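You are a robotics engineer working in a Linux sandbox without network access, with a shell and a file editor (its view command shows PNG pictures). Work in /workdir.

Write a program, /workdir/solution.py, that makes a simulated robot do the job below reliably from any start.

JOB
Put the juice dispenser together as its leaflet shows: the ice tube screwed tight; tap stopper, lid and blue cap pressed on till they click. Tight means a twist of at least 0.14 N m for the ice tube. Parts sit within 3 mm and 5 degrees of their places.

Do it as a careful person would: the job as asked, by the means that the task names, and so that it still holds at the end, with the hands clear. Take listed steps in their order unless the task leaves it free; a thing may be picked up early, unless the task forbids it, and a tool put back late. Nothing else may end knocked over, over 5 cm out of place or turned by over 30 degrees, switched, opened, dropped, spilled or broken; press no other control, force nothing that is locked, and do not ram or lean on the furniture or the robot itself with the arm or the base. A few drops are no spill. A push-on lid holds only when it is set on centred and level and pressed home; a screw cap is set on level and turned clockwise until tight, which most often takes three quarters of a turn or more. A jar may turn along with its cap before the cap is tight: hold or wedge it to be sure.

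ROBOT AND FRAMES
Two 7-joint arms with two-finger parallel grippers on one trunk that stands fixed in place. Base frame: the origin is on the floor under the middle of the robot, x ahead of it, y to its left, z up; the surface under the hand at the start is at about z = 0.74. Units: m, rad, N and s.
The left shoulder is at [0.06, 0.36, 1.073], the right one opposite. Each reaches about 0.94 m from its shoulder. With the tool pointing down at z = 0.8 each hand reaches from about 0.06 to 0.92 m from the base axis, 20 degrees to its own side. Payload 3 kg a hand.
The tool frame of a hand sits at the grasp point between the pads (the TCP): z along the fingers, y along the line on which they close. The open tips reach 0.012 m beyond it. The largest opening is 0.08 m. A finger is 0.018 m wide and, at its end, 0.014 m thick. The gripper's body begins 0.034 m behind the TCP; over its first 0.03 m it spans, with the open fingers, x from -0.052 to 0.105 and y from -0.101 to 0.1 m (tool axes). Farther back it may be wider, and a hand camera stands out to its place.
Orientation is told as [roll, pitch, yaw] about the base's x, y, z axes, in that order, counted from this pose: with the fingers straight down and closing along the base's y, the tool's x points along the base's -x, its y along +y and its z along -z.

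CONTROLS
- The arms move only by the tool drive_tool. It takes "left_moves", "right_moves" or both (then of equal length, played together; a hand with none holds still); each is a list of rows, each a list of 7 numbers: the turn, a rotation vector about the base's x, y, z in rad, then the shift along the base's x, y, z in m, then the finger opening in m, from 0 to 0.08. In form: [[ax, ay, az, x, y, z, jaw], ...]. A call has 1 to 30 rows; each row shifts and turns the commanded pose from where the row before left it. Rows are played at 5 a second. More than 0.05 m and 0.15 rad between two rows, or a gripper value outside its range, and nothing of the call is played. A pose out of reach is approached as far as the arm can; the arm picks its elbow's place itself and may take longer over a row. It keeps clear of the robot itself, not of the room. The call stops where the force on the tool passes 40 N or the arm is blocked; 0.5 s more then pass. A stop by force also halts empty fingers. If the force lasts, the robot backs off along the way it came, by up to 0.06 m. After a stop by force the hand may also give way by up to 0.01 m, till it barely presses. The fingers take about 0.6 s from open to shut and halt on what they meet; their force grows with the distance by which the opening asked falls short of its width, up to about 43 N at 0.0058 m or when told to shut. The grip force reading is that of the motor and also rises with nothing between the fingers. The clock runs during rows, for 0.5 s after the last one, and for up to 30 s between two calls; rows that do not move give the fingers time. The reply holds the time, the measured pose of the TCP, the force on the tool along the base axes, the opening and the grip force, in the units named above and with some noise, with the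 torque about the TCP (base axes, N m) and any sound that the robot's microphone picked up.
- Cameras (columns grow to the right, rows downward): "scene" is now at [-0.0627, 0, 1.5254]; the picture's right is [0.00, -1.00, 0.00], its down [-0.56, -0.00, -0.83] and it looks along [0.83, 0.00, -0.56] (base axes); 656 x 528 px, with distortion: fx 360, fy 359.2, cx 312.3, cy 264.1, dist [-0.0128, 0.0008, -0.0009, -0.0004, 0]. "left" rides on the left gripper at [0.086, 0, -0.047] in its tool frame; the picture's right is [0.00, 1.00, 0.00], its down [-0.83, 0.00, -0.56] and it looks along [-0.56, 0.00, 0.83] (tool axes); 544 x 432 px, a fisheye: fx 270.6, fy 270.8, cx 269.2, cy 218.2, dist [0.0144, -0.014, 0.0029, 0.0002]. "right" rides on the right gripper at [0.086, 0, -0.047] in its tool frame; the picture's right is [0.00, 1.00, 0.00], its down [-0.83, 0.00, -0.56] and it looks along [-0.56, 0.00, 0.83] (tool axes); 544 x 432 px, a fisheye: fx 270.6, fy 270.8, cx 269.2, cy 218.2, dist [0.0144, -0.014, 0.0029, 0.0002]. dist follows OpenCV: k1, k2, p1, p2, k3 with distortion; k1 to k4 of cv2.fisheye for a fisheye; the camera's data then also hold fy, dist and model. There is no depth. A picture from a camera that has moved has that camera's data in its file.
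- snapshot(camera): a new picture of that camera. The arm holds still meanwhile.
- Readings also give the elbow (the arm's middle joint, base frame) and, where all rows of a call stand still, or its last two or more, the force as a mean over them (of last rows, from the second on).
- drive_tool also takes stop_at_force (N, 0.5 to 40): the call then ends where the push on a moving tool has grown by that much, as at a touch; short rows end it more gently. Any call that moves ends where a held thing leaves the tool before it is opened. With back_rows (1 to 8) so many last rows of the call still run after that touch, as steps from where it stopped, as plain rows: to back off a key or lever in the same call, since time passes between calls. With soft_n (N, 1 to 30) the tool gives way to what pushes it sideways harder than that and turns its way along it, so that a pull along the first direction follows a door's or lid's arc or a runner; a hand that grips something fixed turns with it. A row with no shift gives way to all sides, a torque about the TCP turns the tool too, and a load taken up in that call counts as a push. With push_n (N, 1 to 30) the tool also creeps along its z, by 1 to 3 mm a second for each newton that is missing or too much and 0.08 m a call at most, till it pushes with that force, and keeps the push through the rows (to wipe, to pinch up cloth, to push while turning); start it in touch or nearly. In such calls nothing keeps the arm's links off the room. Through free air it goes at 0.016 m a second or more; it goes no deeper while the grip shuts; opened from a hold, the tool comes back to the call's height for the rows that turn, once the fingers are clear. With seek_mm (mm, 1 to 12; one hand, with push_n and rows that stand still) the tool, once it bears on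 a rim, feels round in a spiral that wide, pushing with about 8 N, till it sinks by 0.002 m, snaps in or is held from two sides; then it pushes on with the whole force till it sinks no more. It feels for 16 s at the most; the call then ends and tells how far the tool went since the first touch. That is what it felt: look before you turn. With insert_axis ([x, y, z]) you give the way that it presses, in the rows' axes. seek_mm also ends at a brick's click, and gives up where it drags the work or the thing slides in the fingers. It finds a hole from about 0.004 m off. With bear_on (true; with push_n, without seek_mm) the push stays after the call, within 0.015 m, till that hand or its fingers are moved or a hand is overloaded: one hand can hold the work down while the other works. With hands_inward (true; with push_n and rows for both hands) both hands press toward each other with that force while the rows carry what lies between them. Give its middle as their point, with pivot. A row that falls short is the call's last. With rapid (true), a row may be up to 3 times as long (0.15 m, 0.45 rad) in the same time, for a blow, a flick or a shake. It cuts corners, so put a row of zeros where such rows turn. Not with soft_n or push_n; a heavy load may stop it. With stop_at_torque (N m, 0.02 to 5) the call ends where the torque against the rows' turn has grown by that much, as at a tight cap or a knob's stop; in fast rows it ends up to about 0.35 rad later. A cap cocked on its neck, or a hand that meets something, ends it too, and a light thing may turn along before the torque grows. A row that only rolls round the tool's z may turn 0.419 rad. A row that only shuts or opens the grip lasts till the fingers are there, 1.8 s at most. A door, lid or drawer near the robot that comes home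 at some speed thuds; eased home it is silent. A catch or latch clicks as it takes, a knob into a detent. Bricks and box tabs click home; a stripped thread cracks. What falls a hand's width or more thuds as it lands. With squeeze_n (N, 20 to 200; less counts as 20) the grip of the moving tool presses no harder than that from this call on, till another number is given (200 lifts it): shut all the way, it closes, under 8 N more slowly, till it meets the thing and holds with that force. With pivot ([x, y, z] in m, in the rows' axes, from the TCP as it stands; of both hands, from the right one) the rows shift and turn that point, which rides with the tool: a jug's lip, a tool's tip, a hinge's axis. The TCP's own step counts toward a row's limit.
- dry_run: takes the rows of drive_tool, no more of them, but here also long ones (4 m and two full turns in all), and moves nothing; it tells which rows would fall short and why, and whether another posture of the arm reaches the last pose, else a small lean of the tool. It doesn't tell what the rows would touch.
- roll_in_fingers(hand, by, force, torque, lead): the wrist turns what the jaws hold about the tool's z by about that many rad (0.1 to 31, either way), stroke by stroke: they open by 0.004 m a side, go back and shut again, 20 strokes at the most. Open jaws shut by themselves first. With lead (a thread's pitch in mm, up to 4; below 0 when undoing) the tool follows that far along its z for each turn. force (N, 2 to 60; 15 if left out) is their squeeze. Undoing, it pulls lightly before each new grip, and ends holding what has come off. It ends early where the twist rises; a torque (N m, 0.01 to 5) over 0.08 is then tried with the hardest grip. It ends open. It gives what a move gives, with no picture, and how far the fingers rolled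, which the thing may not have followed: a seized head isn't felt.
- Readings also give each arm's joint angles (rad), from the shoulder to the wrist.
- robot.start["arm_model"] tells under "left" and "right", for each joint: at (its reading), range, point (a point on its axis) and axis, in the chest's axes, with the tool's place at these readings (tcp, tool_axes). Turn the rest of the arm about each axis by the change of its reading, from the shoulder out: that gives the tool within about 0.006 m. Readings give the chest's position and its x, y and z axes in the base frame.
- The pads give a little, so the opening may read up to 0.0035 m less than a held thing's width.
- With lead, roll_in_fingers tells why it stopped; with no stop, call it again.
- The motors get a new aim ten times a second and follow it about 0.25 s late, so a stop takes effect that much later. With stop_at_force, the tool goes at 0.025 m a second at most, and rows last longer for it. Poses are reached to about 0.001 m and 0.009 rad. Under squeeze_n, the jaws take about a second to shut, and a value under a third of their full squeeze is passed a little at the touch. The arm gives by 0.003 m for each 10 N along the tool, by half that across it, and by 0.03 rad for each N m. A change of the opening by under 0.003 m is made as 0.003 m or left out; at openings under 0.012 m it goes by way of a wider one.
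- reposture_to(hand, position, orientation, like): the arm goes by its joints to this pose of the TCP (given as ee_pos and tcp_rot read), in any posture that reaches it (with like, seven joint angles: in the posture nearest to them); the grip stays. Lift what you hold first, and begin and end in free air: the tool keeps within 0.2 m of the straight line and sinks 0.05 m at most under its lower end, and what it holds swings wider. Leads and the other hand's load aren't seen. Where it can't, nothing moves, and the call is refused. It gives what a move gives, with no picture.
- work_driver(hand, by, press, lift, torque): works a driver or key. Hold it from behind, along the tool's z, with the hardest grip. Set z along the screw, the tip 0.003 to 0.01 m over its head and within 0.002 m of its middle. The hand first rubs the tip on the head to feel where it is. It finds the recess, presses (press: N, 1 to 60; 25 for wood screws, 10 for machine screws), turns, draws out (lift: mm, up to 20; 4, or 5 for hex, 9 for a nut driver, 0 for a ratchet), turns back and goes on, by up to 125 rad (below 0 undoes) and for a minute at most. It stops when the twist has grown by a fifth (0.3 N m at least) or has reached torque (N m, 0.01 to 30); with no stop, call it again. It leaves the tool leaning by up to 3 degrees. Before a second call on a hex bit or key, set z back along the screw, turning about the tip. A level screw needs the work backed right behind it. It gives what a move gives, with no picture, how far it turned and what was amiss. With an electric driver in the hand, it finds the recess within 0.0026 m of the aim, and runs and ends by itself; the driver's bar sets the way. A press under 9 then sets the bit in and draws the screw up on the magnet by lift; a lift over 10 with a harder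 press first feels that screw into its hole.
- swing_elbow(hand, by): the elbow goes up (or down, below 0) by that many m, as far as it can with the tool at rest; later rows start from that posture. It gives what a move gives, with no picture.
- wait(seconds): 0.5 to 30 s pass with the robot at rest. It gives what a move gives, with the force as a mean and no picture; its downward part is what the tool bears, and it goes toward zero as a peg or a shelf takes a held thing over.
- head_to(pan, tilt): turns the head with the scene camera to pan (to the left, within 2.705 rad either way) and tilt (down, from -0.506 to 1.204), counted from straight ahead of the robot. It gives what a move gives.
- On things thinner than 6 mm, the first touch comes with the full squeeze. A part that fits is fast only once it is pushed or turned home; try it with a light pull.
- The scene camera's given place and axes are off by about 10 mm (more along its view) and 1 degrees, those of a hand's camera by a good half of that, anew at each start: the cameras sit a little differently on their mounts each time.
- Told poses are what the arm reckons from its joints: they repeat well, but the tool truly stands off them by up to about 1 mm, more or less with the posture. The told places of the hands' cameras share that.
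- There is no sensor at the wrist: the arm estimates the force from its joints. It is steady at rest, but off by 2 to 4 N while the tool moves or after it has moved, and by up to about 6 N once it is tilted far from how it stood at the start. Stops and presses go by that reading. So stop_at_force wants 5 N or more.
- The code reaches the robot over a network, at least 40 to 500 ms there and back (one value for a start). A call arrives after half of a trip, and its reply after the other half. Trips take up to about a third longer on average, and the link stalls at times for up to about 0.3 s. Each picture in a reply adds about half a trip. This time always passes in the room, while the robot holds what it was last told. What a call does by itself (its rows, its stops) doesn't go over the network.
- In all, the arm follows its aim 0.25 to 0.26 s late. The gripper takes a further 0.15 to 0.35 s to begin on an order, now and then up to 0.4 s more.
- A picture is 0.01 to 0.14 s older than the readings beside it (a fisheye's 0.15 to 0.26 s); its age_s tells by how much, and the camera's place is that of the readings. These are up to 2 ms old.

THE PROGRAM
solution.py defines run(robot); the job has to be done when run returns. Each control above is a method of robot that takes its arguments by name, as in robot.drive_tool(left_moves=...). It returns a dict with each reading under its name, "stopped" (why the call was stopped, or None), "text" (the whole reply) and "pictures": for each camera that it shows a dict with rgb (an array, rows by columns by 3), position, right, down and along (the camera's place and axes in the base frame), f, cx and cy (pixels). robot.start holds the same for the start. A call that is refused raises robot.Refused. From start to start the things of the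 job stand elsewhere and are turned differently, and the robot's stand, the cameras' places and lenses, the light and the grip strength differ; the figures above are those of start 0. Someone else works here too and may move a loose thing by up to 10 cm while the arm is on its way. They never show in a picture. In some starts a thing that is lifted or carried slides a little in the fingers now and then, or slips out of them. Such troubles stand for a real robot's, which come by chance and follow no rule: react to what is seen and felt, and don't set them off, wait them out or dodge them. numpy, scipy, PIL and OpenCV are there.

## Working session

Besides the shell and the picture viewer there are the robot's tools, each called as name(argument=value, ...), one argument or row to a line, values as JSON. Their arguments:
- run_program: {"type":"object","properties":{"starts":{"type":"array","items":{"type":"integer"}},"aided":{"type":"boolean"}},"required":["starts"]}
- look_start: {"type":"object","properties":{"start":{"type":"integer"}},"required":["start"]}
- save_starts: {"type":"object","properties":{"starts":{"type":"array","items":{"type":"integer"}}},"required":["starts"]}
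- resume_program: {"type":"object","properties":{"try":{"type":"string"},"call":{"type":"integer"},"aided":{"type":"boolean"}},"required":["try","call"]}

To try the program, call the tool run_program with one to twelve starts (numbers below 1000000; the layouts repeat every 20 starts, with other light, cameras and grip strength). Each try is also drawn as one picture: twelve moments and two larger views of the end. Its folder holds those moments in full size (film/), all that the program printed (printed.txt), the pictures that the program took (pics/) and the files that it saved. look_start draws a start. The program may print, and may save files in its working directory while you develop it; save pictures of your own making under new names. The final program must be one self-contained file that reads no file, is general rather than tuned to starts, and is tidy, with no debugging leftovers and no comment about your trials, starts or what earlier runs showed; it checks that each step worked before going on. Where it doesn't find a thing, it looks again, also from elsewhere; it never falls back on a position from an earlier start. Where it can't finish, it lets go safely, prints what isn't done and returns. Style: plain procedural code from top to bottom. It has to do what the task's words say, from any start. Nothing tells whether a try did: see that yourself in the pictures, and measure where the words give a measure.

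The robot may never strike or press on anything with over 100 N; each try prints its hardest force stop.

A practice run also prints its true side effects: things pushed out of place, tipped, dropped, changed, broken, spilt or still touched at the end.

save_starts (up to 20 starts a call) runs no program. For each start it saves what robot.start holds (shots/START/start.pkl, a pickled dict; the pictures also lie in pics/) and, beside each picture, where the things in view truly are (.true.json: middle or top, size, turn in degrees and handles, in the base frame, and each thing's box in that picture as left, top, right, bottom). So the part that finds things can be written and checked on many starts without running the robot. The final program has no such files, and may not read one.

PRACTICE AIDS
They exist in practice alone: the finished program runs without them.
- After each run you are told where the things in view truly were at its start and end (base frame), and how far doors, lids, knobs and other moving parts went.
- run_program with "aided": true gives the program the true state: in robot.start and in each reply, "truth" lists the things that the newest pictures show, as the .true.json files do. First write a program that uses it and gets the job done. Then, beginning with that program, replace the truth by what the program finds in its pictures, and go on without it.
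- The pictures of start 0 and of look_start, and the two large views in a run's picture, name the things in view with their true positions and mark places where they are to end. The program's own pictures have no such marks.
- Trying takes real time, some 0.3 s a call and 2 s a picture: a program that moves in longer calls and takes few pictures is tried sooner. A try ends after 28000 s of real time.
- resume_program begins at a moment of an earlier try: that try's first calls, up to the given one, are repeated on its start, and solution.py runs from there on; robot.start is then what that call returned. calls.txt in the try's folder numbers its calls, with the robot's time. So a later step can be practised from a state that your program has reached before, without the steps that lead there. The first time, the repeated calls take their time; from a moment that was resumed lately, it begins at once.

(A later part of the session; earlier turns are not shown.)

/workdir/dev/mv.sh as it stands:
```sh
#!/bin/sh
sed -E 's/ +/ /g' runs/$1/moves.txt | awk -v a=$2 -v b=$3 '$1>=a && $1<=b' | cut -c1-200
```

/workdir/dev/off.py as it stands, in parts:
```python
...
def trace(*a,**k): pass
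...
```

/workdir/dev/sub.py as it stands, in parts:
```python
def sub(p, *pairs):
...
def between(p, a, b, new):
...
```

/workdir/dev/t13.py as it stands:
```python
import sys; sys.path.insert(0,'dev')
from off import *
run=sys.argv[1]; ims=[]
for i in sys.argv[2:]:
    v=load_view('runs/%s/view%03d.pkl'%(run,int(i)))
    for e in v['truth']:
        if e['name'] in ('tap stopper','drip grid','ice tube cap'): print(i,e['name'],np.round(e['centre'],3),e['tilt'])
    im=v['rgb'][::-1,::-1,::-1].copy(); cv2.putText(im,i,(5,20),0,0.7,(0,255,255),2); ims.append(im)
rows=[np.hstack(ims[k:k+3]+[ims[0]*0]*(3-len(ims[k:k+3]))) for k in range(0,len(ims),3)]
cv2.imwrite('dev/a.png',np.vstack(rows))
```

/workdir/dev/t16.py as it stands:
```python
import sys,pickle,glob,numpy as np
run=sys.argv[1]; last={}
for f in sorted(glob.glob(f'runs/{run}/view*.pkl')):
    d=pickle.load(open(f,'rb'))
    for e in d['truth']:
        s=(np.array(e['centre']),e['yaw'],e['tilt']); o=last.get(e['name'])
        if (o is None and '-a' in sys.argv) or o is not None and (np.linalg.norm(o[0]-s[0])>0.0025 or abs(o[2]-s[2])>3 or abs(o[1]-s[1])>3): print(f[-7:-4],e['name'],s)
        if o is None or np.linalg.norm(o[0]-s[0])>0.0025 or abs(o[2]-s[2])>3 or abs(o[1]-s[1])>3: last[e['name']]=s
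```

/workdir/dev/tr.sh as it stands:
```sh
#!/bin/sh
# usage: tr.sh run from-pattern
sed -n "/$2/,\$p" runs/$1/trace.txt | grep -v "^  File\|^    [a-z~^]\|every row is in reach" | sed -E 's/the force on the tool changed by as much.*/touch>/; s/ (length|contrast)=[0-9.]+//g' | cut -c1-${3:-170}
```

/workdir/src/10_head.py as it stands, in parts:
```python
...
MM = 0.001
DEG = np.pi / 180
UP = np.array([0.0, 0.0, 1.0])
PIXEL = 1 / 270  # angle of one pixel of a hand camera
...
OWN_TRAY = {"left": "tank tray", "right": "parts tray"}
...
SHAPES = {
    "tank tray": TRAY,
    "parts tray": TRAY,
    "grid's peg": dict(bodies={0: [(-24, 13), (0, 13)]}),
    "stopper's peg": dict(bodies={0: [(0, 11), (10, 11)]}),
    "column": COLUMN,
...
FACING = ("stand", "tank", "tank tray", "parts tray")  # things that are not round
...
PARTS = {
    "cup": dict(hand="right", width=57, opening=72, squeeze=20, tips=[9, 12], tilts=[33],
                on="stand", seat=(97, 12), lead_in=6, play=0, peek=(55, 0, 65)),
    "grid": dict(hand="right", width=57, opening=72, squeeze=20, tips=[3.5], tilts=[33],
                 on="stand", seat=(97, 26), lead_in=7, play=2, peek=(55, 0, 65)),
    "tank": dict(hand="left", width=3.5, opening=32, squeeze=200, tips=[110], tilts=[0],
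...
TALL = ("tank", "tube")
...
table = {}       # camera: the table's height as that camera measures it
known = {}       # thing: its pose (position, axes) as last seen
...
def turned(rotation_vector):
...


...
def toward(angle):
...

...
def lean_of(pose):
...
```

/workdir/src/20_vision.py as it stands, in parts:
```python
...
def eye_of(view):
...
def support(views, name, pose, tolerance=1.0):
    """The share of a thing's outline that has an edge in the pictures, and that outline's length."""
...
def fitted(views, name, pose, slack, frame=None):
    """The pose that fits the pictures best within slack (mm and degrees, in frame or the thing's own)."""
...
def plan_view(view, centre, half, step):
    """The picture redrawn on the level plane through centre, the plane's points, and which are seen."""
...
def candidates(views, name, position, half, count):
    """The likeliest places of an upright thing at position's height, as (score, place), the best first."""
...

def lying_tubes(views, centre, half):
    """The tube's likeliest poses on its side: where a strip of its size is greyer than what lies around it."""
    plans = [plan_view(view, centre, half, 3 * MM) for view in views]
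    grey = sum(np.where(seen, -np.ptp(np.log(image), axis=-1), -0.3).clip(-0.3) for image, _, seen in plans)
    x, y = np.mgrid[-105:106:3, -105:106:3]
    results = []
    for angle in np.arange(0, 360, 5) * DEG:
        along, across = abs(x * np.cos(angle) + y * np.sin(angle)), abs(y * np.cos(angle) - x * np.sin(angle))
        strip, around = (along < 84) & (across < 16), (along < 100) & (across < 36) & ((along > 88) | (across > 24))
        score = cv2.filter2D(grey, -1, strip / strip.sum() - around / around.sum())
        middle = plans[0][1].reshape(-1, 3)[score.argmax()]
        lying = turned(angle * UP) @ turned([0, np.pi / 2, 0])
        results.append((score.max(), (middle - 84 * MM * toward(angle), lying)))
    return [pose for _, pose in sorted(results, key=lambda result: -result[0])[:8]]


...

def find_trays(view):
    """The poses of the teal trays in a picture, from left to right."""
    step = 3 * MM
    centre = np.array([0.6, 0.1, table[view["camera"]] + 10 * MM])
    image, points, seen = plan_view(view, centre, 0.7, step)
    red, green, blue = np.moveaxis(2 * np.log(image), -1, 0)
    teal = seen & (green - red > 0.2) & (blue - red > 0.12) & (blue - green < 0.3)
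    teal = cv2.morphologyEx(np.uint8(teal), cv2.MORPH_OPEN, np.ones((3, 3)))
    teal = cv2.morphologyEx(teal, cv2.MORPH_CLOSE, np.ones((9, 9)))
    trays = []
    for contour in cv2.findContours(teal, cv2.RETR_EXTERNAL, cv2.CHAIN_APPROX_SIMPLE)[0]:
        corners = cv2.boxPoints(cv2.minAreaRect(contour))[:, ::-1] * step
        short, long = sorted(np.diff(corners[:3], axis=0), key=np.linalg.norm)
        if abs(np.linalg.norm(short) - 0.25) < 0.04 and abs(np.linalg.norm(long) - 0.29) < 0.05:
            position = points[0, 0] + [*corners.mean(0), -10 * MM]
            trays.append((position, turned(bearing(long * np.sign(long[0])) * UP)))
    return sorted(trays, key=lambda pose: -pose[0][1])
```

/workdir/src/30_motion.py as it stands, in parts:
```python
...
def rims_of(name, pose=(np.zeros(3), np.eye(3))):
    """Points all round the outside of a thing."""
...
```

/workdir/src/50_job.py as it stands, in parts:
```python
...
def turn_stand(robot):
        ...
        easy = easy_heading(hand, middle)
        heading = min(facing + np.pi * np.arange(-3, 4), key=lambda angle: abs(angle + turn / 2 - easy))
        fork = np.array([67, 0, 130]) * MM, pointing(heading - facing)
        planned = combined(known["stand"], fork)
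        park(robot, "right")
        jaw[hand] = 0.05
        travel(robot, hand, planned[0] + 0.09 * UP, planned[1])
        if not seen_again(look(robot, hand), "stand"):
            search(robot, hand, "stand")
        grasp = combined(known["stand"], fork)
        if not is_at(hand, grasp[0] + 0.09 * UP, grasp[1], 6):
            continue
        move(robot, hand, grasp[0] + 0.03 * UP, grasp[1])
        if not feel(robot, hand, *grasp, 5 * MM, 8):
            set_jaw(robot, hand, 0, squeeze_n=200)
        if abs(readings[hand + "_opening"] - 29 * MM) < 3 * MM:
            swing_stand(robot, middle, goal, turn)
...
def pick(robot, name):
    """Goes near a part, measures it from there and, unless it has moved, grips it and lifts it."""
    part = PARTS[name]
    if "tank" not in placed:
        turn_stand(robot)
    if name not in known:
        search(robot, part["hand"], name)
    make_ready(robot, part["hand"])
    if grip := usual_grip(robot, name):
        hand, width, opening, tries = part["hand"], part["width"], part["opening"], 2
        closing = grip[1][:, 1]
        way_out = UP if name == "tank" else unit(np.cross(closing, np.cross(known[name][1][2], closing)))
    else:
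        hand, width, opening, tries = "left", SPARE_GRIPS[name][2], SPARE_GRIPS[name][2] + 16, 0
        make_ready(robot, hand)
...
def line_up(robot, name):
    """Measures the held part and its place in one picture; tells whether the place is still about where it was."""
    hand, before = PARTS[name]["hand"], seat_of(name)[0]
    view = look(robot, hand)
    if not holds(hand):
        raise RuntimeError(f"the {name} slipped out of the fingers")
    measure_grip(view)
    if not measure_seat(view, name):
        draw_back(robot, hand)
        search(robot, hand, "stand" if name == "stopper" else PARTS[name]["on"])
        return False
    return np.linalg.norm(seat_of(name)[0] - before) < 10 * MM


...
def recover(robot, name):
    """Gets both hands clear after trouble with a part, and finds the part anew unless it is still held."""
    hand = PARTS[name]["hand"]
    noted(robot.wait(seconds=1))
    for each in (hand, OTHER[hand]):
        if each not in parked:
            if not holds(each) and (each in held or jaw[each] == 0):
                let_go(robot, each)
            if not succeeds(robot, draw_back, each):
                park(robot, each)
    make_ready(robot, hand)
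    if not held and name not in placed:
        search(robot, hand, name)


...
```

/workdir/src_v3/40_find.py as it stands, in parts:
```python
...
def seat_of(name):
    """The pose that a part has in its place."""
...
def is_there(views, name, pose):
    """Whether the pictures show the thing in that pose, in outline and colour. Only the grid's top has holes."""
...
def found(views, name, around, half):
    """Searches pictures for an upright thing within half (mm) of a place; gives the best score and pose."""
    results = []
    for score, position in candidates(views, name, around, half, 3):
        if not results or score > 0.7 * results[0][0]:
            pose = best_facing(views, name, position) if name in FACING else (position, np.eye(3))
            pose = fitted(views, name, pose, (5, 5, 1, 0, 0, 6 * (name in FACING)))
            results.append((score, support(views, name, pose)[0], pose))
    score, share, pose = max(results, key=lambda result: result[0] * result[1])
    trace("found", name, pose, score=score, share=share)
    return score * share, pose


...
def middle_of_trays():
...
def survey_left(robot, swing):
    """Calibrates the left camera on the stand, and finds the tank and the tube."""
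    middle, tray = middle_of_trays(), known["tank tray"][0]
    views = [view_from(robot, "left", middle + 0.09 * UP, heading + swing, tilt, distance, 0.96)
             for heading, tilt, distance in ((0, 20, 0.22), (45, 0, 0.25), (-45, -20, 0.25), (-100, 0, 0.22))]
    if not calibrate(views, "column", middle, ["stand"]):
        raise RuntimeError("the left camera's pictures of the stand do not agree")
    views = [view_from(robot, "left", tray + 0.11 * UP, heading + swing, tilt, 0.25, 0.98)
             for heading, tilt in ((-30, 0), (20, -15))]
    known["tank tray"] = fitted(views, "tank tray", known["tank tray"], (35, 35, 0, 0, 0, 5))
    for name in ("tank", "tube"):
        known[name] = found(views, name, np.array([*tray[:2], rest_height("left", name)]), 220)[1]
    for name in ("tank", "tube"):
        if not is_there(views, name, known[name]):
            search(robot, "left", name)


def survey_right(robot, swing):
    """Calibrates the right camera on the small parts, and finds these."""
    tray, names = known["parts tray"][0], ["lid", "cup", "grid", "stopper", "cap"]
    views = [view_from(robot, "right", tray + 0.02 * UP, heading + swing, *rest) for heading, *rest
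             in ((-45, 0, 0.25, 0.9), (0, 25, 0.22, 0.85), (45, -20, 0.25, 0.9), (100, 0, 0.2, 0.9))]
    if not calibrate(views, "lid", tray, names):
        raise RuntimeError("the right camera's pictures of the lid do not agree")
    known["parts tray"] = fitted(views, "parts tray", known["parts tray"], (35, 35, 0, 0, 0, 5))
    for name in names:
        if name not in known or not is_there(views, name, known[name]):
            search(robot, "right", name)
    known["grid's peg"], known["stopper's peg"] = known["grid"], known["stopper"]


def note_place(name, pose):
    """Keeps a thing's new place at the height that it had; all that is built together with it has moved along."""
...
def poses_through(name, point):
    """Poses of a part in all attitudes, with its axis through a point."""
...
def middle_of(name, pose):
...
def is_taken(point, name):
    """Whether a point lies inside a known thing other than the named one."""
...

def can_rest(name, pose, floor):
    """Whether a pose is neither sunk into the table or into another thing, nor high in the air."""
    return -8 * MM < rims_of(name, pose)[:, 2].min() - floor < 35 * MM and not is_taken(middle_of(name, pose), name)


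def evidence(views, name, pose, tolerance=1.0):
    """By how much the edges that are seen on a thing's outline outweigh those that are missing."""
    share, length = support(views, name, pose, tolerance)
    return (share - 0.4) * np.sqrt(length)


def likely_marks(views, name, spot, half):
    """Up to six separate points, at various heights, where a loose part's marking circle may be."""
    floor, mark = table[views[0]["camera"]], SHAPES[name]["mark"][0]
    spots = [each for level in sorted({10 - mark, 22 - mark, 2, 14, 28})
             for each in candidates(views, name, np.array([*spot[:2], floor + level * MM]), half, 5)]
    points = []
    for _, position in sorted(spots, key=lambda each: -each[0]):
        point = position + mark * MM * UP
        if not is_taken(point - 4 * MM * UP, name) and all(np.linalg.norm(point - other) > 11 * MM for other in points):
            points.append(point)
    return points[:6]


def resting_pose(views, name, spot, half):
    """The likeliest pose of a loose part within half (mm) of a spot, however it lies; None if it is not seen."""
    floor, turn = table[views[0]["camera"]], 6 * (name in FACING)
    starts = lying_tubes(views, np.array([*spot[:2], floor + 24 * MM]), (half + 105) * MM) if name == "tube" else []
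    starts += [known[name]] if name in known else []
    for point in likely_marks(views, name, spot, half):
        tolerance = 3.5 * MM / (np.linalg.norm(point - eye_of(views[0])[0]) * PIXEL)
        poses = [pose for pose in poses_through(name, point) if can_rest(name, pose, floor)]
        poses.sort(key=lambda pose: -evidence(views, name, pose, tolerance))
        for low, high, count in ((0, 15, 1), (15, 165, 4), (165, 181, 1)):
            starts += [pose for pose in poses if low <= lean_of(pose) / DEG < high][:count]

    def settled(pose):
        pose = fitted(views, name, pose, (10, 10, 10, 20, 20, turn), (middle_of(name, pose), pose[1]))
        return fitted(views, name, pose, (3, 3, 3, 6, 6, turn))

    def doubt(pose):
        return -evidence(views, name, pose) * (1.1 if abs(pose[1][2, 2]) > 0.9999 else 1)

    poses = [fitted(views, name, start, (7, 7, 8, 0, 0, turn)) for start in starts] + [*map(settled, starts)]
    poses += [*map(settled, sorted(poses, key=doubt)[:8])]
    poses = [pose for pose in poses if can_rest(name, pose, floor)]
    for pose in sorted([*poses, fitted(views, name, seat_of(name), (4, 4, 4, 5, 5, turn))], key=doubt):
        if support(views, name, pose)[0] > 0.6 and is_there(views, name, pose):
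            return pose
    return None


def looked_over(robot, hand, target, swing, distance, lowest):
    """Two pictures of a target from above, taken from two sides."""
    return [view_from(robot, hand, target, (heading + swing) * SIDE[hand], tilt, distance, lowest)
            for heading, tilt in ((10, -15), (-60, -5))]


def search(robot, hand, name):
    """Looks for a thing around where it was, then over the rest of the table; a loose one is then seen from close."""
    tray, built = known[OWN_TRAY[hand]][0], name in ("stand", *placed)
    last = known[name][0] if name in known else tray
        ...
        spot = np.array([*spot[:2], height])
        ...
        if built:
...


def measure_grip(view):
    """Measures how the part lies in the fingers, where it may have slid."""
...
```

```bash
cd /workdir && sh dev/tr.sh 033_start239 "= stopper" 150 | grep -v "is_there\|^\[view" | grep -v "^  END" | head -50 | cut -c1-140; python3 dev/t16.py 033_start239 | grep "lid (" | tail -8; grep END runs/033_start239/trace.txt | grep lid;  grep END runs/033_start237/trace.txt | grep lid; grep "LAB" runs/033_start237/trace.txt; sh dev/tr.sh 033_start240 "= lid" 150 | grep -v "is_there\|^\[view" | grep -v "^  END" | head -50 | cut -c1-140;
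```

```text
  ===== stopper 
  grasp  how=(19.3 25.0 15.0) room=8.68 reach=-322.24
  shut  opening=26.60
  grip stopper ERR(0.3 -0.4 -0.5) tilt 0.3/0 share=0.72 shift=(0.2 -0.5 -0.1) turn=(0.3 0.2 0.3)
    <call 149 drive_tool t=239.8: stopped in row 16 (left hand): touch>
  grip stopper ERR(-0.1 -0.8 0.4) tilt 0.5/0 share=0.73 shift=(0.1 -0.2 -0.3) turn=(-0.2 -0.2 0.4)
    <call 155 drive_tool t=247.7: stopped in row 12 (right hand): touch>
  lowered  touched=True proud=(0.1 0.6 1.3) heard=[]
    <call 157 drive_tool t=254.6: heard: snap>
  pressed  proud=(-0.4 1.2 -0.1) force=(-1.5 -5.0 26.5) heard=['heard: snap']
  ===== tube 
  grasp  how=(3.1 0.0 144.0) room=71.48 reach=-230.07
  shut  opening=39.90
  grip tube ERR(0.4 -0.2 0.3) tilt 0.3/0 share=0.76 shift=(0.0 -0.4 -0.3) turn=(-0.2 -0.1 0.2)
  grip tube ERR(0.5 -0.5 0.8) tilt 0.3/0 share=0.78 shift=(0.1 0.3 0.1) turn=(-0.0 0.1 -0.4)
    <call 185 drive_tool t=298.2: stopped in row 9 (left hand): touch>
  lowered  touched=True proud=(-0.8 -0.2 4.3) heard=[]
    <call 186 roll_in_fingers t=350.8: stopped: the twist at the wrist rose to the torque asked for>
  rolled  rolled=12.36 stopped=the twist at the wrist rose to the torque asked for heard=[]
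  ===== lid 
  grasp  how=(18.9 0.0 19.5) room=27.08 reach=-148.23
  shut  opening=54.90
  grip lid ERR(1.1 0.6 0.1) tilt 0.1/0 share=0.78 shift=(-0.1 -1.2 0.1) turn=(-0.1 -0.0 -0.1)
  LAB lets go of lid row 1 of 5
    <call 203 drive_tool t=378.2: heard: thud>
  LAB at (542.7 154.6 1071.4) seat (503.6 186.1 971.3)
Trouble: the right hand was stopped: LAB left the tool
  resting lid ERR(3.9 0.6 -300.4) tilt 179.3/0 share=0.82 lean=179.31
  spare left cost=71.65 at=(641.4 149.1 774.7) z=(-2.1 1.7 -9.6) floor=20.22 room=-17.53
  spare left cost=72.24 at=(647.6 72.3 774.7) z=(-1.8 -2.0 -9.6) floor=20.22 room=-17.57
  spare left cost=72.82 at=(651.0 138.6 774.6) z=(-1.6 2.1 -9.6) floor=20.09 room=-17.88
  spare left cost=73.67 at=(637.1 62.8 774.8) z=(-2.2 -1.5 -9.6) floor=20.40 room=-17.90
  spare left cost=73.93 at=(647.6 72.3 774.7) z=(-1.8 -2.0 -9.6) floor=20.22 room=-17.57
  spare left cost=74.60 at=(637.1 62.8 774.8) z=(-2.2 -1.5 -9.6) floor=20.40 room=-17.90
  spare left cost=75.24 at=(641.4 149.1 774.7) z=(-2.1 1.7 -9.6) floor=20.22 room=-17.53
  spare left cost=76.21 at=(655.4 84.2 774.6) z=(-0.9 -1.6 -9.8) floor=20.62 room=-18.80
  spare left cost=77.21 at=(651.0 138.6 774.6) z=(-1.6 2.1 -9.6) floor=20.09 room=-17.88
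  spare left cost=78.65 at=(655.4 84.2 774.6) z=(-0.9 -1.6 -9.8) floor=20.62 room=-18.80
    <call 224 drive_tool t=463.3: stopped in row 1 (right hand): the arm was blocked (forearm on something outside); the commanded pose is n
Trouble: the right hand was stopped: stopped in row 1 (right hand): the arm was blocked (forearm on something outside); the commanded pose i
  resting lid ERR(3.9 0.7 -300.3) tilt 179.3/0 share=0.82 lean=179.30
  spare left cost=71.11 at=(645.6 145.3 774.5) z=(-1.9 1.8 -9.7) floor=20.03 room=-17.39
  spare left cost=71.77 at=(643.5 68.3 775.2) z=(-2.0 -1.9 -9.6) floor=20.90 room=-17.40
  spare left cost=73.14 at=(643.5 68.3 775.2) z=(-2.0 -1.9 -9.6) floor=20.90 room=-17.40
  spare left cost=75.03 at=(645.6 145.3 774.5) z=(-1.9 1.8 -9.7) floor=20.03 room=-17.39
  spare left cost=75.13 at=(653.9 133.8 774.5) z=(-1.3 2.2 -9.7) floor=20.08 room=-18.55
  spare left cost=76.59 at=(645.6 145.3 774.5) z=(-1.3 1.2 -9.8) floor=20.57 room=-18.99
  spare left cost=77.32 at=(632.0 59.9 775.3) z=(-2.4 -1.3 -9.6) floor=21.01 room=-18.90
  spare left cost=77.93 at=(632.0 59.9 775.3) z=(-2.4 -1.3 -9.6) floor=21.01 room=-18.90
  spare left cost=79.84 at=(653.9 133.8 774.5) z=(-1.3 2.2 -9.7) floor=20.08 room=-18.55
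032 dispenser lid (array([0.602, 0.107, 1.056]), -58.0, 0)
041 dispenser lid (array([0.606, 0.108, 0.755]), 158.0, 180)
061 dispenser lid (array([0.611, 0.106, 0.755]), 155.0, 180)
  END dispenser lid (611.0 106.0 755.0) yaw 155.0 tilt 180 [0.74, 0.77]
  END dispenser lid (593.0 101.0 1017.0) yaw -60.0 tilt 25 [0.971, 1.064]
  LAB lets go of lid row 3 of 5
  LAB at (581.5 113.2 1073.1) seat (581.2 113.8 971.3)
Trouble: the right hand was stopped: LAB left the tool
  ===== lid 
  grasp  how=(8.7 20.0 19.5) room=27.64 reach=-57.60
  shut  opening=55.00
  grip lid ERR(1.8 0.2 1.7) tilt 1.3/1 share=0.76 shift=(1.6 0.2 4.1) turn=(-0.7 1.3 -0.6)
  grip lid ERR(1.1 -0.6 1.9) tilt 0.2/1 share=0.77 shift=(-0.1 -0.0 -0.0) turn=(-0.0 -0.0 0.0)
  LAB lets go of lid row 4 of 29
  LAB at (694.8 150.3 1048.3) seat (695.2 150.1 971.3)
  lowered  touched=True proud=(0.5 0.6 38.8) heard=[]
Trouble: the lid did not go into its place
  resting lid ERR(0.5 0.1 1.6) tilt 0.6/0 share=0.73 lean=0.56
  grasp  how=(18.9 20.0 19.5) room=12.00 reach=-24.79
  shut  opening=55.00
  grip lid ERR(0.9 -0.1 1.8) tilt 0.5/0 share=0.76 shift=(-0.6 0.3 -0.2) turn=(-0.2 0.3 -0.2)
  grip lid ERR(1.3 0.1 2.0) tilt 0.3/0 share=0.77 shift=(0.1 0.2 -0.0) turn=(-0.0 0.1 0.3)
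    <call 239 drive_tool t=433.9: stopped in row 27 (right hand): touch>
  lowered  touched=True proud=(0.2 -0.1 3.0) heard=[]
    <call 240 drive_tool t=438.5: heard: snap>
  pressed  proud=(1.0 0.9 1.4) force=(1.0 -0.7 26.7) heard=['heard: snap']
  ===== cap 
  grasp  how=(40.6 20.0 4.0) room=8.37 reach=-115.59
  shut  opening=49.00
  LAB lets go of cap row 12 of 15
    <call 254 drive_tool t=458.9: heard: thud>
  LAB at (735.3 81.5 1047.3) seat (694.9 151.6 1007.3)
Trouble: the right hand was stopped: LAB left the tool
  resting cap ERR(0.6 0.0 -0.1) share=0.81 lean=0.00
  grasp  how=(91.3 20.0 4.0) room=9.35 reach=-16.38
  shut  opening=49.00
  grip cap ERR(-0.5 -1.6 1.9) tilt 2.6/1 share=0.74 shift=(1.3 -0.5 -3.0) turn=(0.2 2.9 0.4)
  grip cap ERR(-0.4 -2.1 1.0) tilt 0.5/3 share=0.68 shift=(0.0 -0.0 0.0) turn=(0.1 -0.1 -0.3)
    <call 290 drive_tool t=539.5: stopped in row 5 (right hand): touch>
  lowered  touched=True proud=(-0.6 -0.3 13.1) heard=['heard: thud']
Trouble: the cap did not go into its place
  grip cap ERR(-0.6 -1.9 1.1) tilt 1.7/5 share=0.70 shift=(0.2 -0.1 0.6) turn=(0.2 -1.7 0.3)
  grip cap ERR(-0.1 -2.5 1.5) tilt 0.2/4 share=0.64 shift=(0.6 -0.3 -0.1) turn=(-0.2 -0.3 -0.2)
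    <call 303 drive_tool t=552.6: stopped in row 4 (right hand): touch>
  lowered  touched=True proud=(0.3 -0.2 13.4) heard=['heard: thud']
Trouble: the cap did not go into its place
  grip cap ERR(0.8 -1.0 1.8) tilt 6.6/7 share=0.80 shift=(-2.6 0.5 0.3) turn=(0.4 -6.6 1.1)
    <call 313 drive_tool t=566.7: stopped in row 12 (right hand): touch>
  set down cap ERR(0.5 -1.8 -47.0) tilt 0.3/7 proud=(0.6 -0.2 1.7)
  grasp  how=(40.6 20.0 4.0) room=8.37 reach=-115.59
  shut  opening=49.10
  grip cap ERR(0.3 -0.1 0.5) tilt 1.9/0 share=0.67 shift=(-0.0 0.5 -0.6) turn=(-0.3 2.0 0.3)
  grip cap ERR(0.5 -0.2 0.3) tilt 0.2/2 share=0.64 shift=(0.6 -0.6 0.0) turn=(-0.1 0.3 -0.2)
    <call 333 drive_tool t=591.7: stopped in row 11 (right hand): touch>
  lowered  touched=True proud=(-0.3 -0.0 1.2) heard=['heard: thud']
    <call 334 drive_tool t=596.4: heard: snap>
  pressed  proud=(-0.3 0.3 -0.1) force=(-2.5 -3.1 26.3) heard=['heard: thud', 'heard: snap']
The dispenser is put together.
```

```bash
cd /workdir && sh dev/tr.sh 033_start234 "= tank" 100 | grep "view" | head -12 | tr '\n' ' '; python3 dev/t13.py 033_start234 52 53 54 55 58 59 >/dev/null
```

```text
[view 56 left t=796 call 301] [view 57 left t=811 call 313] [view 58 left t=815 call 316] [view 59 left t=844 call 319] [view 60 left t=848 call 322] [view 61 left t=878 call 326] [view 62 left t=882 call 329] [view 63 left t=910 call 333] [view 64 left t=914 call 336] [view 65 left t=947 call 339] [view 66 left t=951 call 342] [view 67 left t=986 call 346] 
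```

View /workdir/dev/a.png

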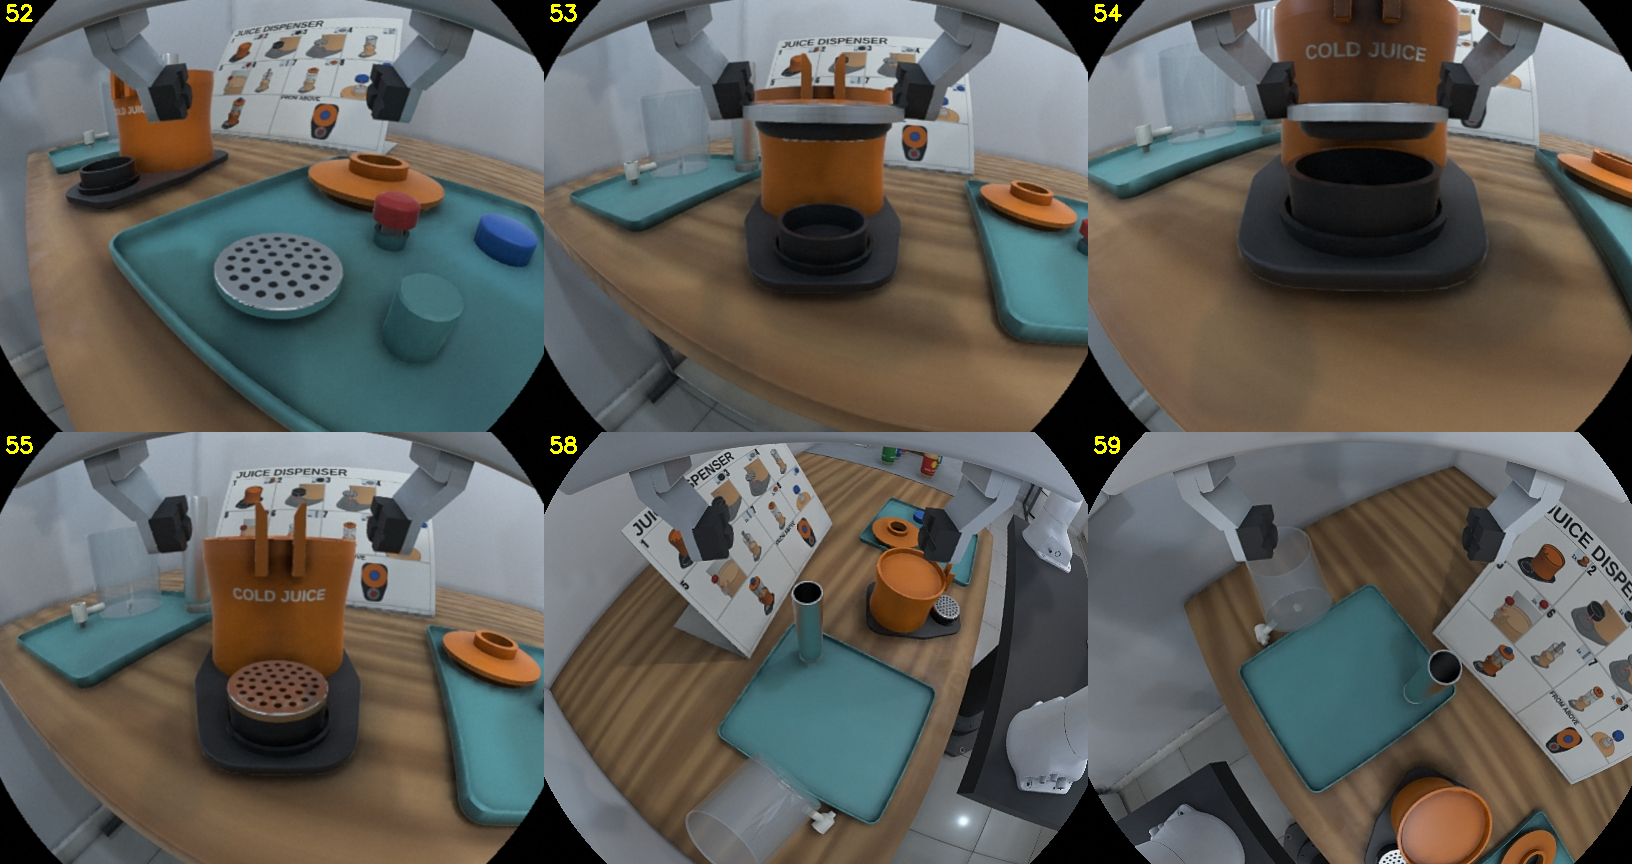

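```bash
cd /workdir && sh dev/mv.sh 033_start239 218 232 | cut -c1-190; grep -n "blocked\|touch" runs/033_start239/trace.txt | tail -12 | cut -c1-130; ls runs/033_start239/film
```

```text
220 drive r t=448.3 (400.0 -380.2 1100.4) rot(0.2 -0.4 0.3) open 80.0 grip 0 F(1.3 3.5 -1.2) M[-0.36 0.15 -0.03] q[-0.14 -0.69 0.07 2.63 0.05 1.19 -0.11] {}
221 repos r t=450.0 (400.6 -379.6 1100.2) rot(0.2 0.1 -0.2) open 80.0 grip 0 F(-2.0 -0.2 -0.6) M[-0.06 -0.25 -0.06] q[-0.09 -0.68 0.03 2.62 0.02 1.2 -0.08] {'position': [0.4, -0.38, 1.1], 'o
222 drive r t=455.5 (605.5 107.3 961.3) rot(-0.1 0.0 100.9) open 0.0 grip 31 F(-0.6 0.5 0.8) M[-0.16 0.04 -0.06] q[ 0.44 0.66 0.36 1.43 -0.25 1.09 -0.92] {}
223 drive r t=462.1 (606.9 108.2 815.0) rot(-0.3 -0.2 100.3) open 0.0 grip 31 F(-0.5 2.0 -0.5) M[-0.43 -0.01 -0.07] q[ 0.47 0.88 0.3 1.45 -0.31 0.85 -0.88] {'stop_at_force': 15}
224 drive r t=463.3 (606.8 108.4 814.5) rot(-0.1 0.0 100.8) open 0.0 grip 30 F(0.6 1.0 -0.3) M[-0.16 0.07 -0.07] q[ 0.47 0.88 0.3 1.45 -0.31 0.86 -0.88] {}
226 drive r t=466.1 (606.7 108.3 814.2) rot(-0.1 0.0 100.8) open 31.9 grip 0 F(0.5 0.9 -0.2) M[-0.14 0.05 -0.07] q[ 0.47 0.88 0.3 1.45 -0.31 0.86 -0.88] {}
227 drive r t=467.2 (606.5 108.6 893.1) rot(-0.1 0.0 100.8) open 31.9 grip 0 F(-0.4 1.3 1.2) M[-0.34 -0.02 -0.06] q[ 0.45 0.75 0.34 1.46 -0.28 0.97 -0.9 ] {}
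228 drive r t=468.6 (606.5 108.2 1051.0) rot(-0.1 0.0 100.8) open 31.9 grip 0 F(0.7 2.2 -0.9) M[-0.41 0.07 0.02] q[ 0.44 0.6 0.38 1.3 -0.22 1.28 -0.94] {}
229 drive r t=472.7 (591.6 109.3 1049.5) rot(-0.2 15.2 -10.2) open 31.9 grip 0 F(-1.8 2.5 1.2) M[-0.23 -0.36 0.07] q[0.58 0.7 0.14 1.09 0.11 1.54 0.86] {}
232 drive r t=476.9 (583.8 69.6 1049.8) rot(-0.1 5.0 60.2) open 31.9 grip 0 F(-0.6 1.1 0.4) M[-0.15 -0.01 -0.03] q[ 0.49 0.49 0.26 1.44 -0.16 1.31 -0.28] {}
171:    <call 247 drive_tool t=547.9: stopped in row 3 (right hand): the arm was blocked (forearm on something outside); the comma
172:    <call 248 drive_tool t=549.3: stopped in row 4 (right hand): the arm was blocked (forearm on something outside); the comma
191:    <call 272 drive_tool t=633.1: stopped in row 3 (right hand): the arm was blocked (forearm on something outside); the comma
192:    <call 273 drive_tool t=634.4: stopped in row 4 (right hand): the arm was blocked (forearm on something outside); the comma
211:    <call 296 drive_tool t=720.4: stopped in row 3 (right hand): the arm was blocked (forearm on something outside); the comma
212:    <call 297 drive_tool t=721.7: stopped in row 4 (right hand): the arm was blocked (forearm on something outside); the comma
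231:    <call 320 drive_tool t=806.1: stopped in row 3 (right hand): the arm was blocked (forearm on something outside); the comma
232:    <call 321 drive_tool t=807.5: stopped in row 4 (right hand): the arm was blocked (forearm on something outside); the comma
251:    <call 343 drive_tool t=896.7: stopped in row 1 (right hand): the arm was blocked (forearm on something outside); the comma
252:Trouble: the right hand was stopped: stopped in row 1 (right hand): the arm was blocked (forearm on something outside); the co
270:    <call 364 drive_tool t=987.8: stopped in row 1 (right hand): the arm was blocked (forearm on something outside); the comma
271:Trouble: the right hand was stopped: stopped in row 1 (right hand): the arm was blocked (forearm on something outside); the co
00_0s.png
01_34s.png
02_72s.png
03_112s.png
04_158s.png
05_220s.png
06_351s.png
07_503s.png
08_712s.png
09_851s.png
10_993s.png
11_1055s.png
```

View /workdir/runs/033_start239/film.png

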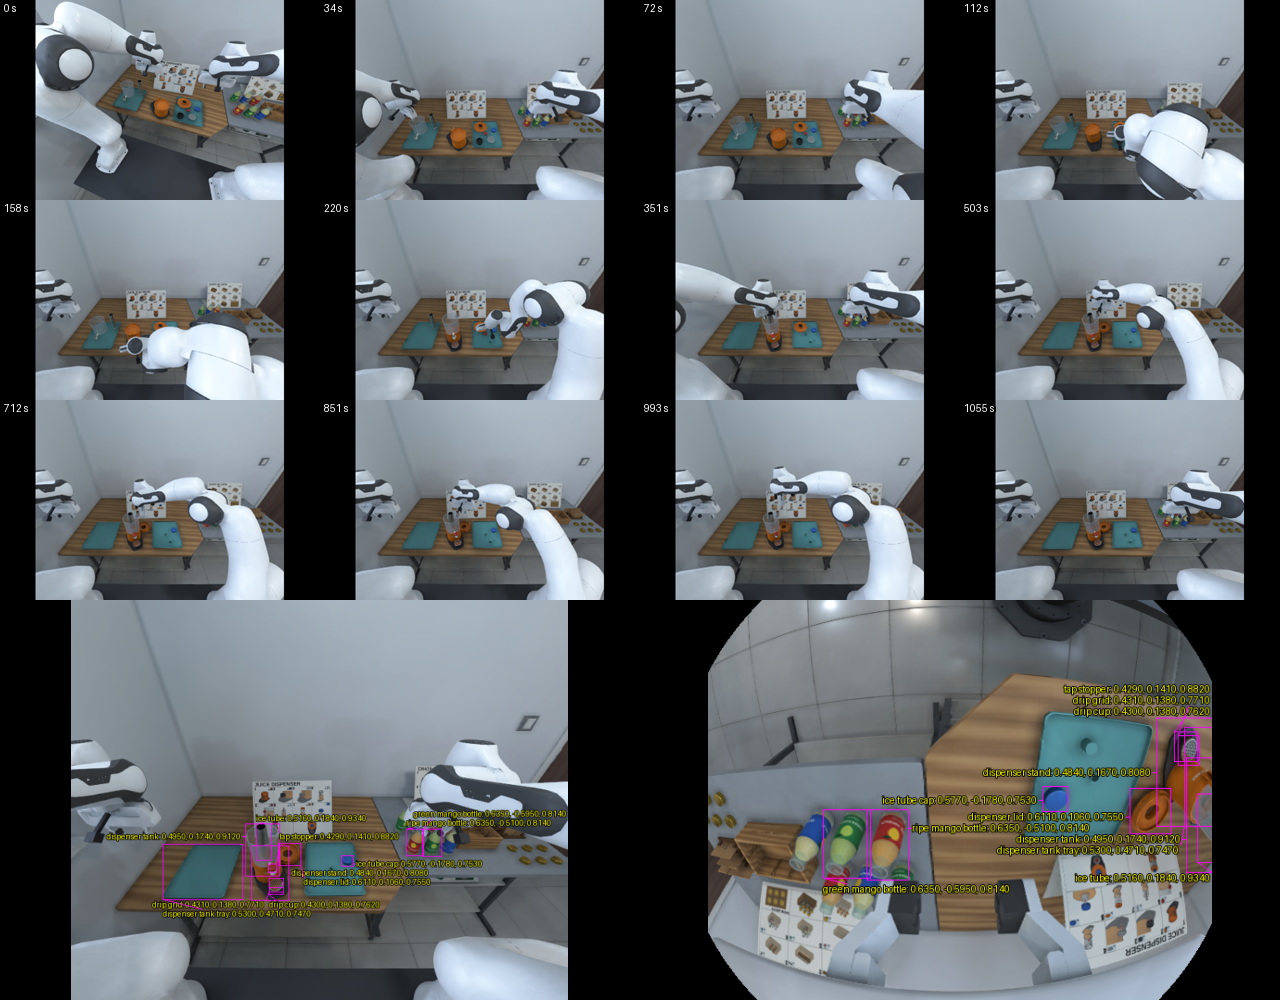

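```bash
cd /workdir && python3 - <<'EOF'
exec(open('dev/sub.py').read())
between('src/20_vision.py', 'def lying_tubes(', 'def find_trays(', '''def lying_poses(views, name, spot, half):
    """Poses of a long part on its side, one for each heading: where a strip of its size is greyer than all around."""
    length, radius = SHAPES[name]["mark"][:2]
    plans = [plan_view(view, spot + (radius + 7) * MM * UP, (half + 105) * MM, 3 * MM) for view in views]
    grey = sum(np.where(seen, -np.ptp(np.log(image), axis=-1), -0.3).clip(-0.3) for image, _, seen in plans)
    x, y = np.mgrid[-105:106:3, -105:106:3]
    poses = []
    for angle in np.arange(0, 360, 5) * DEG:
        along, across = abs(x * np.cos(angle) + y * np.sin(angle)), abs(y * np.cos(angle) - x * np.sin(angle))
        beyond = np.maximum(along - length / 2, across - radius)
        strip, around = beyond < 0, (beyond > 6) & (beyond < 18)
        score = cv2.filter2D(grey, -1, strip / strip.sum() - around / around.sum())
        middle = plans[0][1].reshape(-1, 3)[score.argmax()]
        poses.append((middle - length / 2 * MM * toward(angle), turned(angle * UP) @ turned([0, np.pi / 2, 0])))
    return poses


def best_facing(views, name, pose):
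    """The pose turned about its own axis as fits the pictures best."""
    poses = [(pose[0], pose[1] @ turned(angle * UP)) for angle in np.arange(0, 360, 4) * DEG]
    return max(poses, key=lambda each: support(views, name, each, 2.5)[0]) if name in FACING else pose


''')
sub('src/40_find.py', ('''            pose = best_facing(views, name, position) if name in FACING else (position, np.eye(3))
''', '''            pose = best_facing(views, name, (position, np.eye(3)))
'''))
between('src/40_find.py', 'def can_rest(', 'def evidence(', '''def is_near_seat(name, pose):
    return lean_of(pose) < 40 * DEG and np.linalg.norm(pose[0] - seat_of(name)[0]) < 50 * MM


def can_rest(name, pose, floor):
    """Whether a pose is neither sunk into the floor or into another thing, nor high in the air."""
    is_free = is_near_seat(name, pose) or not is_taken(middle_of(name, pose), name)
    return is_free and -8 * MM < rims_of(name, pose)[:, 2].min() - floor < 45 * MM


''')
between('src/40_find.py', 'def likely_marks(', 'def looked_over(', '''def likely_marks(views, name, spot, half):
    """Up to six separate points, at various heights over a spot, where a loose part's marking circle may be."""
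    mark = SHAPES[name]["mark"][0]
    spots = [each for level in sorted({10 - mark, 22 - mark, 2, 14, 28, 40})
             for each in candidates(views, name, spot + level * MM * UP, half, 5)]
    points = []
    for _, position in sorted(spots, key=lambda each: -each[0]):
        point = position + mark * MM * UP
        is_free = is_near_seat(name, (position, np.eye(3))) or not is_taken(point - 4 * MM * UP, name)
        if is_free and all(np.linalg.norm(point - other) > 11 * MM for other in points):
            points.append(point)
    return points[:6]


def resting_pose(views, name, spot, half):
    """The likeliest pose of a loose part within half (mm) of a spot on its floor, however it lies, or None."""
    turn, distance = 6 * (name in FACING), np.linalg.norm(spot - eye_of(views[0])[0])

    def likeliest(poses, count):
        return sorted(poses, key=lambda pose: -evidence(views, name, pose, 4 * MM / (distance * PIXEL)))[:count]

    def settled(pose):
        pose = fitted(views, name, pose, (10, 10, 10, 20, 20, turn), (middle_of(name, pose), pose[1]))
        return fitted(views, name, best_facing(views, name, pose), (3, 3, 3, 6, 6, turn))

    def doubt(pose):
        return -evidence(views, name, pose) * (1.1 if abs(pose[1][2, 2]) > 0.9999 else 1)

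    starts = [seat_of(name), known.get(name, seat_of(name))]
    if name in TALL:
        starts += likeliest(lying_poses(views, name, spot, half), 10)
    for point in likely_marks(views, name, spot, half):
        poses = [pose for pose in poses_through(name, point) if can_rest(name, pose, spot[2])]
        for low, high, count in ((0, 15, 1), (15, 165, 4), (165, 181, 1)):
            starts += likeliest([pose for pose in poses if low <= lean_of(pose) / DEG < high], count)
    poses = [fitted(views, name, start, (7, 7, 8, 0, 0, turn)) for start in starts] + [*map(settled, starts)]
    poses += [*map(settled, sorted(poses, key=doubt)[:8])]
    for pose in sorted(poses, key=doubt):
        if can_rest(name, pose, spot[2]) and support(views, name, pose)[0] > 0.6 and is_there(views, name, pose):
            return pose
    return None


''')
between('src/40_find.py', 'def search(', 'def measure_grip(', '''def search_built(robot, hand, name):
    """Looks for the stand, or a part that is built onto it, around where it was."""
    for swing in (0, 45, -45):
        views = looked_over(robot, hand, middle_of(name, known[name]), swing, 0.26, 1.05 if "tank" in placed else 0.98)
        pose = found(views, name, known[name][0], 200)[1]
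        if is_there(views, name, pose) and support(views, name, pose)[0] > 0.6:
            return note_place(name, pose)
    raise RuntimeError(f"the {name} is nowhere to be seen")


def search(robot, name):
    """Looks for a loose part where it was, at its seat and over the rest of the table, and then at it from close."""
    hand, seat = PARTS[name]["hand"], seat_of(name)[0]
    tray, under_seat = known[OWN_TRAY[hand]][0], seat[2] + (PARTS[name]["lead_in"] - 42) * MM
    last = known.pop(name)[0] if name in known else tray
    for place, swing in ((last, 0), (seat, 0), (last, 45), (middle_of_trays(), 0), (tray, 0), (tray, -45)):
        floor = max(under_seat, table[hand]) if place is seat else table[hand]
        target = np.array([*place[:2], floor + SHAPES[name]["mark"][0] * MM / 2])
        views = looked_over(robot, hand, target, swing, 0.26, 1.05 if "tank" in placed else 0.98)
        if pose := resting_pose(views, name, np.array([*place[:2], floor]), 80 if floor > table[hand] else 220):
            known[name], target = pose, middle_of(name, pose)
            views = looked_over(robot, hand, target, swing, 0.24 if name in TALL else 0.16, 0)
            if pose := resting_pose(views, name, np.array([*target[:2], floor]), 60 if name in TALL else 20):
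                trace("resting", name, pose, share=support(views, name, pose)[0], lean=lean_of(pose) / DEG)
                return known.update({name: pose})
            del known[name]
    raise RuntimeError(f"the {name} is nowhere to be seen")


''')
sub('src/40_find.py', ('search(robot, "left", name)', 'search(robot, name)'), ('search(robot, "right", name)', 'search(robot, name)'))
s=open('src/50_job.py').read()
s=s.replace('search(robot, hand, "stand")','search_built(robot, hand, "stand")').replace('search(robot, hand, "stand" if','search_built(robot, hand, "stand" if')
s=s.replace('search(robot, part["hand"], name)','search(robot, name)').replace('search(robot, hand, name)','search(robot, name)')
open('src/50_job.py','w').write(s)
EOF
grep -n "search" src/*.py | cut -c1-110; cat dev/t19.py
```

```text
src/40_find.py:108:            search(robot, name)
src/40_find.py:121:            search(robot, name)
src/40_find.py:235:def search_built(robot, hand, name):
src/40_find.py:245:def search(robot, name):
src/50_job.py:36:            search_built(robot, hand, "stand")
src/50_job.py:48:            search_built(robot, hand, "stand")
src/50_job.py:205:        search(robot, name)
src/50_job.py:312:        search_built(robot, hand, "stand" if name == "stopper" else PARTS[name]["on"])
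src/50_job.py:456:        search(robot, name)
import sys; sys.path.insert(0,'dev')
from off import *
import off
from multiprocessing import Pool
CASES=[('031_start215',i,'stopper') for i in range(26,62,2)]+[('031_start215',i,'stopper') for i in (69,71,74,76)]+[('029_start36',i,'stopper') for i in (32,34,36,38,42)]+[('030_start36',i,'stopper') for i in (0,2,4,6,9,15,23)]+[('031_start216',i,'stopper') for i in (28,30,33,35)]+[('031_start208',i,'stopper') for i in (24,26)]
def one(case):
    run,i,name=case
    vs=[load_view(f'runs/{run}/view{k:03d}.pkl') for k in (i,i+1)]
    reset(); mount.update(vs[0]['mount']); table.update(vs[0]['table']); known.update(vs[0]['known']); known.pop(name,None)
    e=[e for v in vs for e in v['truth'] if e['name']==TN[name]]
    if not e: return f'{run} {i} unseen'
    e=e[0]; c=np.array(e['centre']); close=np.linalg.norm(eye_of(vs[0])[0]-c)<0.24
    if '-v' in sys.argv:
        print('marks',[((p-c)/MM).round() for p in likely_marks(vs,name,c+[0.003,0.002,0],20 if close else 220)])
    t=time.time(); pose=resting_pose(vs,name,c+[0.003,0.002,0],20 if close else 220); t=time.time()-t
    s=f"{run} {i} d={np.linalg.norm(eye_of(vs[0])[0]-c):.2f} tilt {e['tilt']} "
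    if pose is None: return s+'NONE'
    err=(middle_of(name,pose)-c)/MM; bad=np.linalg.norm(err)>3.5 or abs(lean_of(pose)/DEG-e['tilt'])>8
    return s+'-> %.0f err %s share %.2f %.0fs %s'%(lean_of(pose)/DEG,err.round(1),support(vs,name,pose)[0],t,'BAD'*int(bad))
if __name__=='__main__':
    sel=[a for a in sys.argv[1:] if a!='-v']
    cases=[c for c in CASES if not sel or f'{c[0]}:{c[1]}' in sel]
    if '-v' in sys.argv:
        off.trace=lambda tag,n,p,**k: print("     ",tag,p[0]*1000,round(lean_of(p)/DEG),{a:round(float(b),2) for a,b in k.items()})
        for c in cases: print(one(c))
    else:
        cv2.setNumThreads(1)
        for s in Pool(2).map(one,cases,1): print(s)
```

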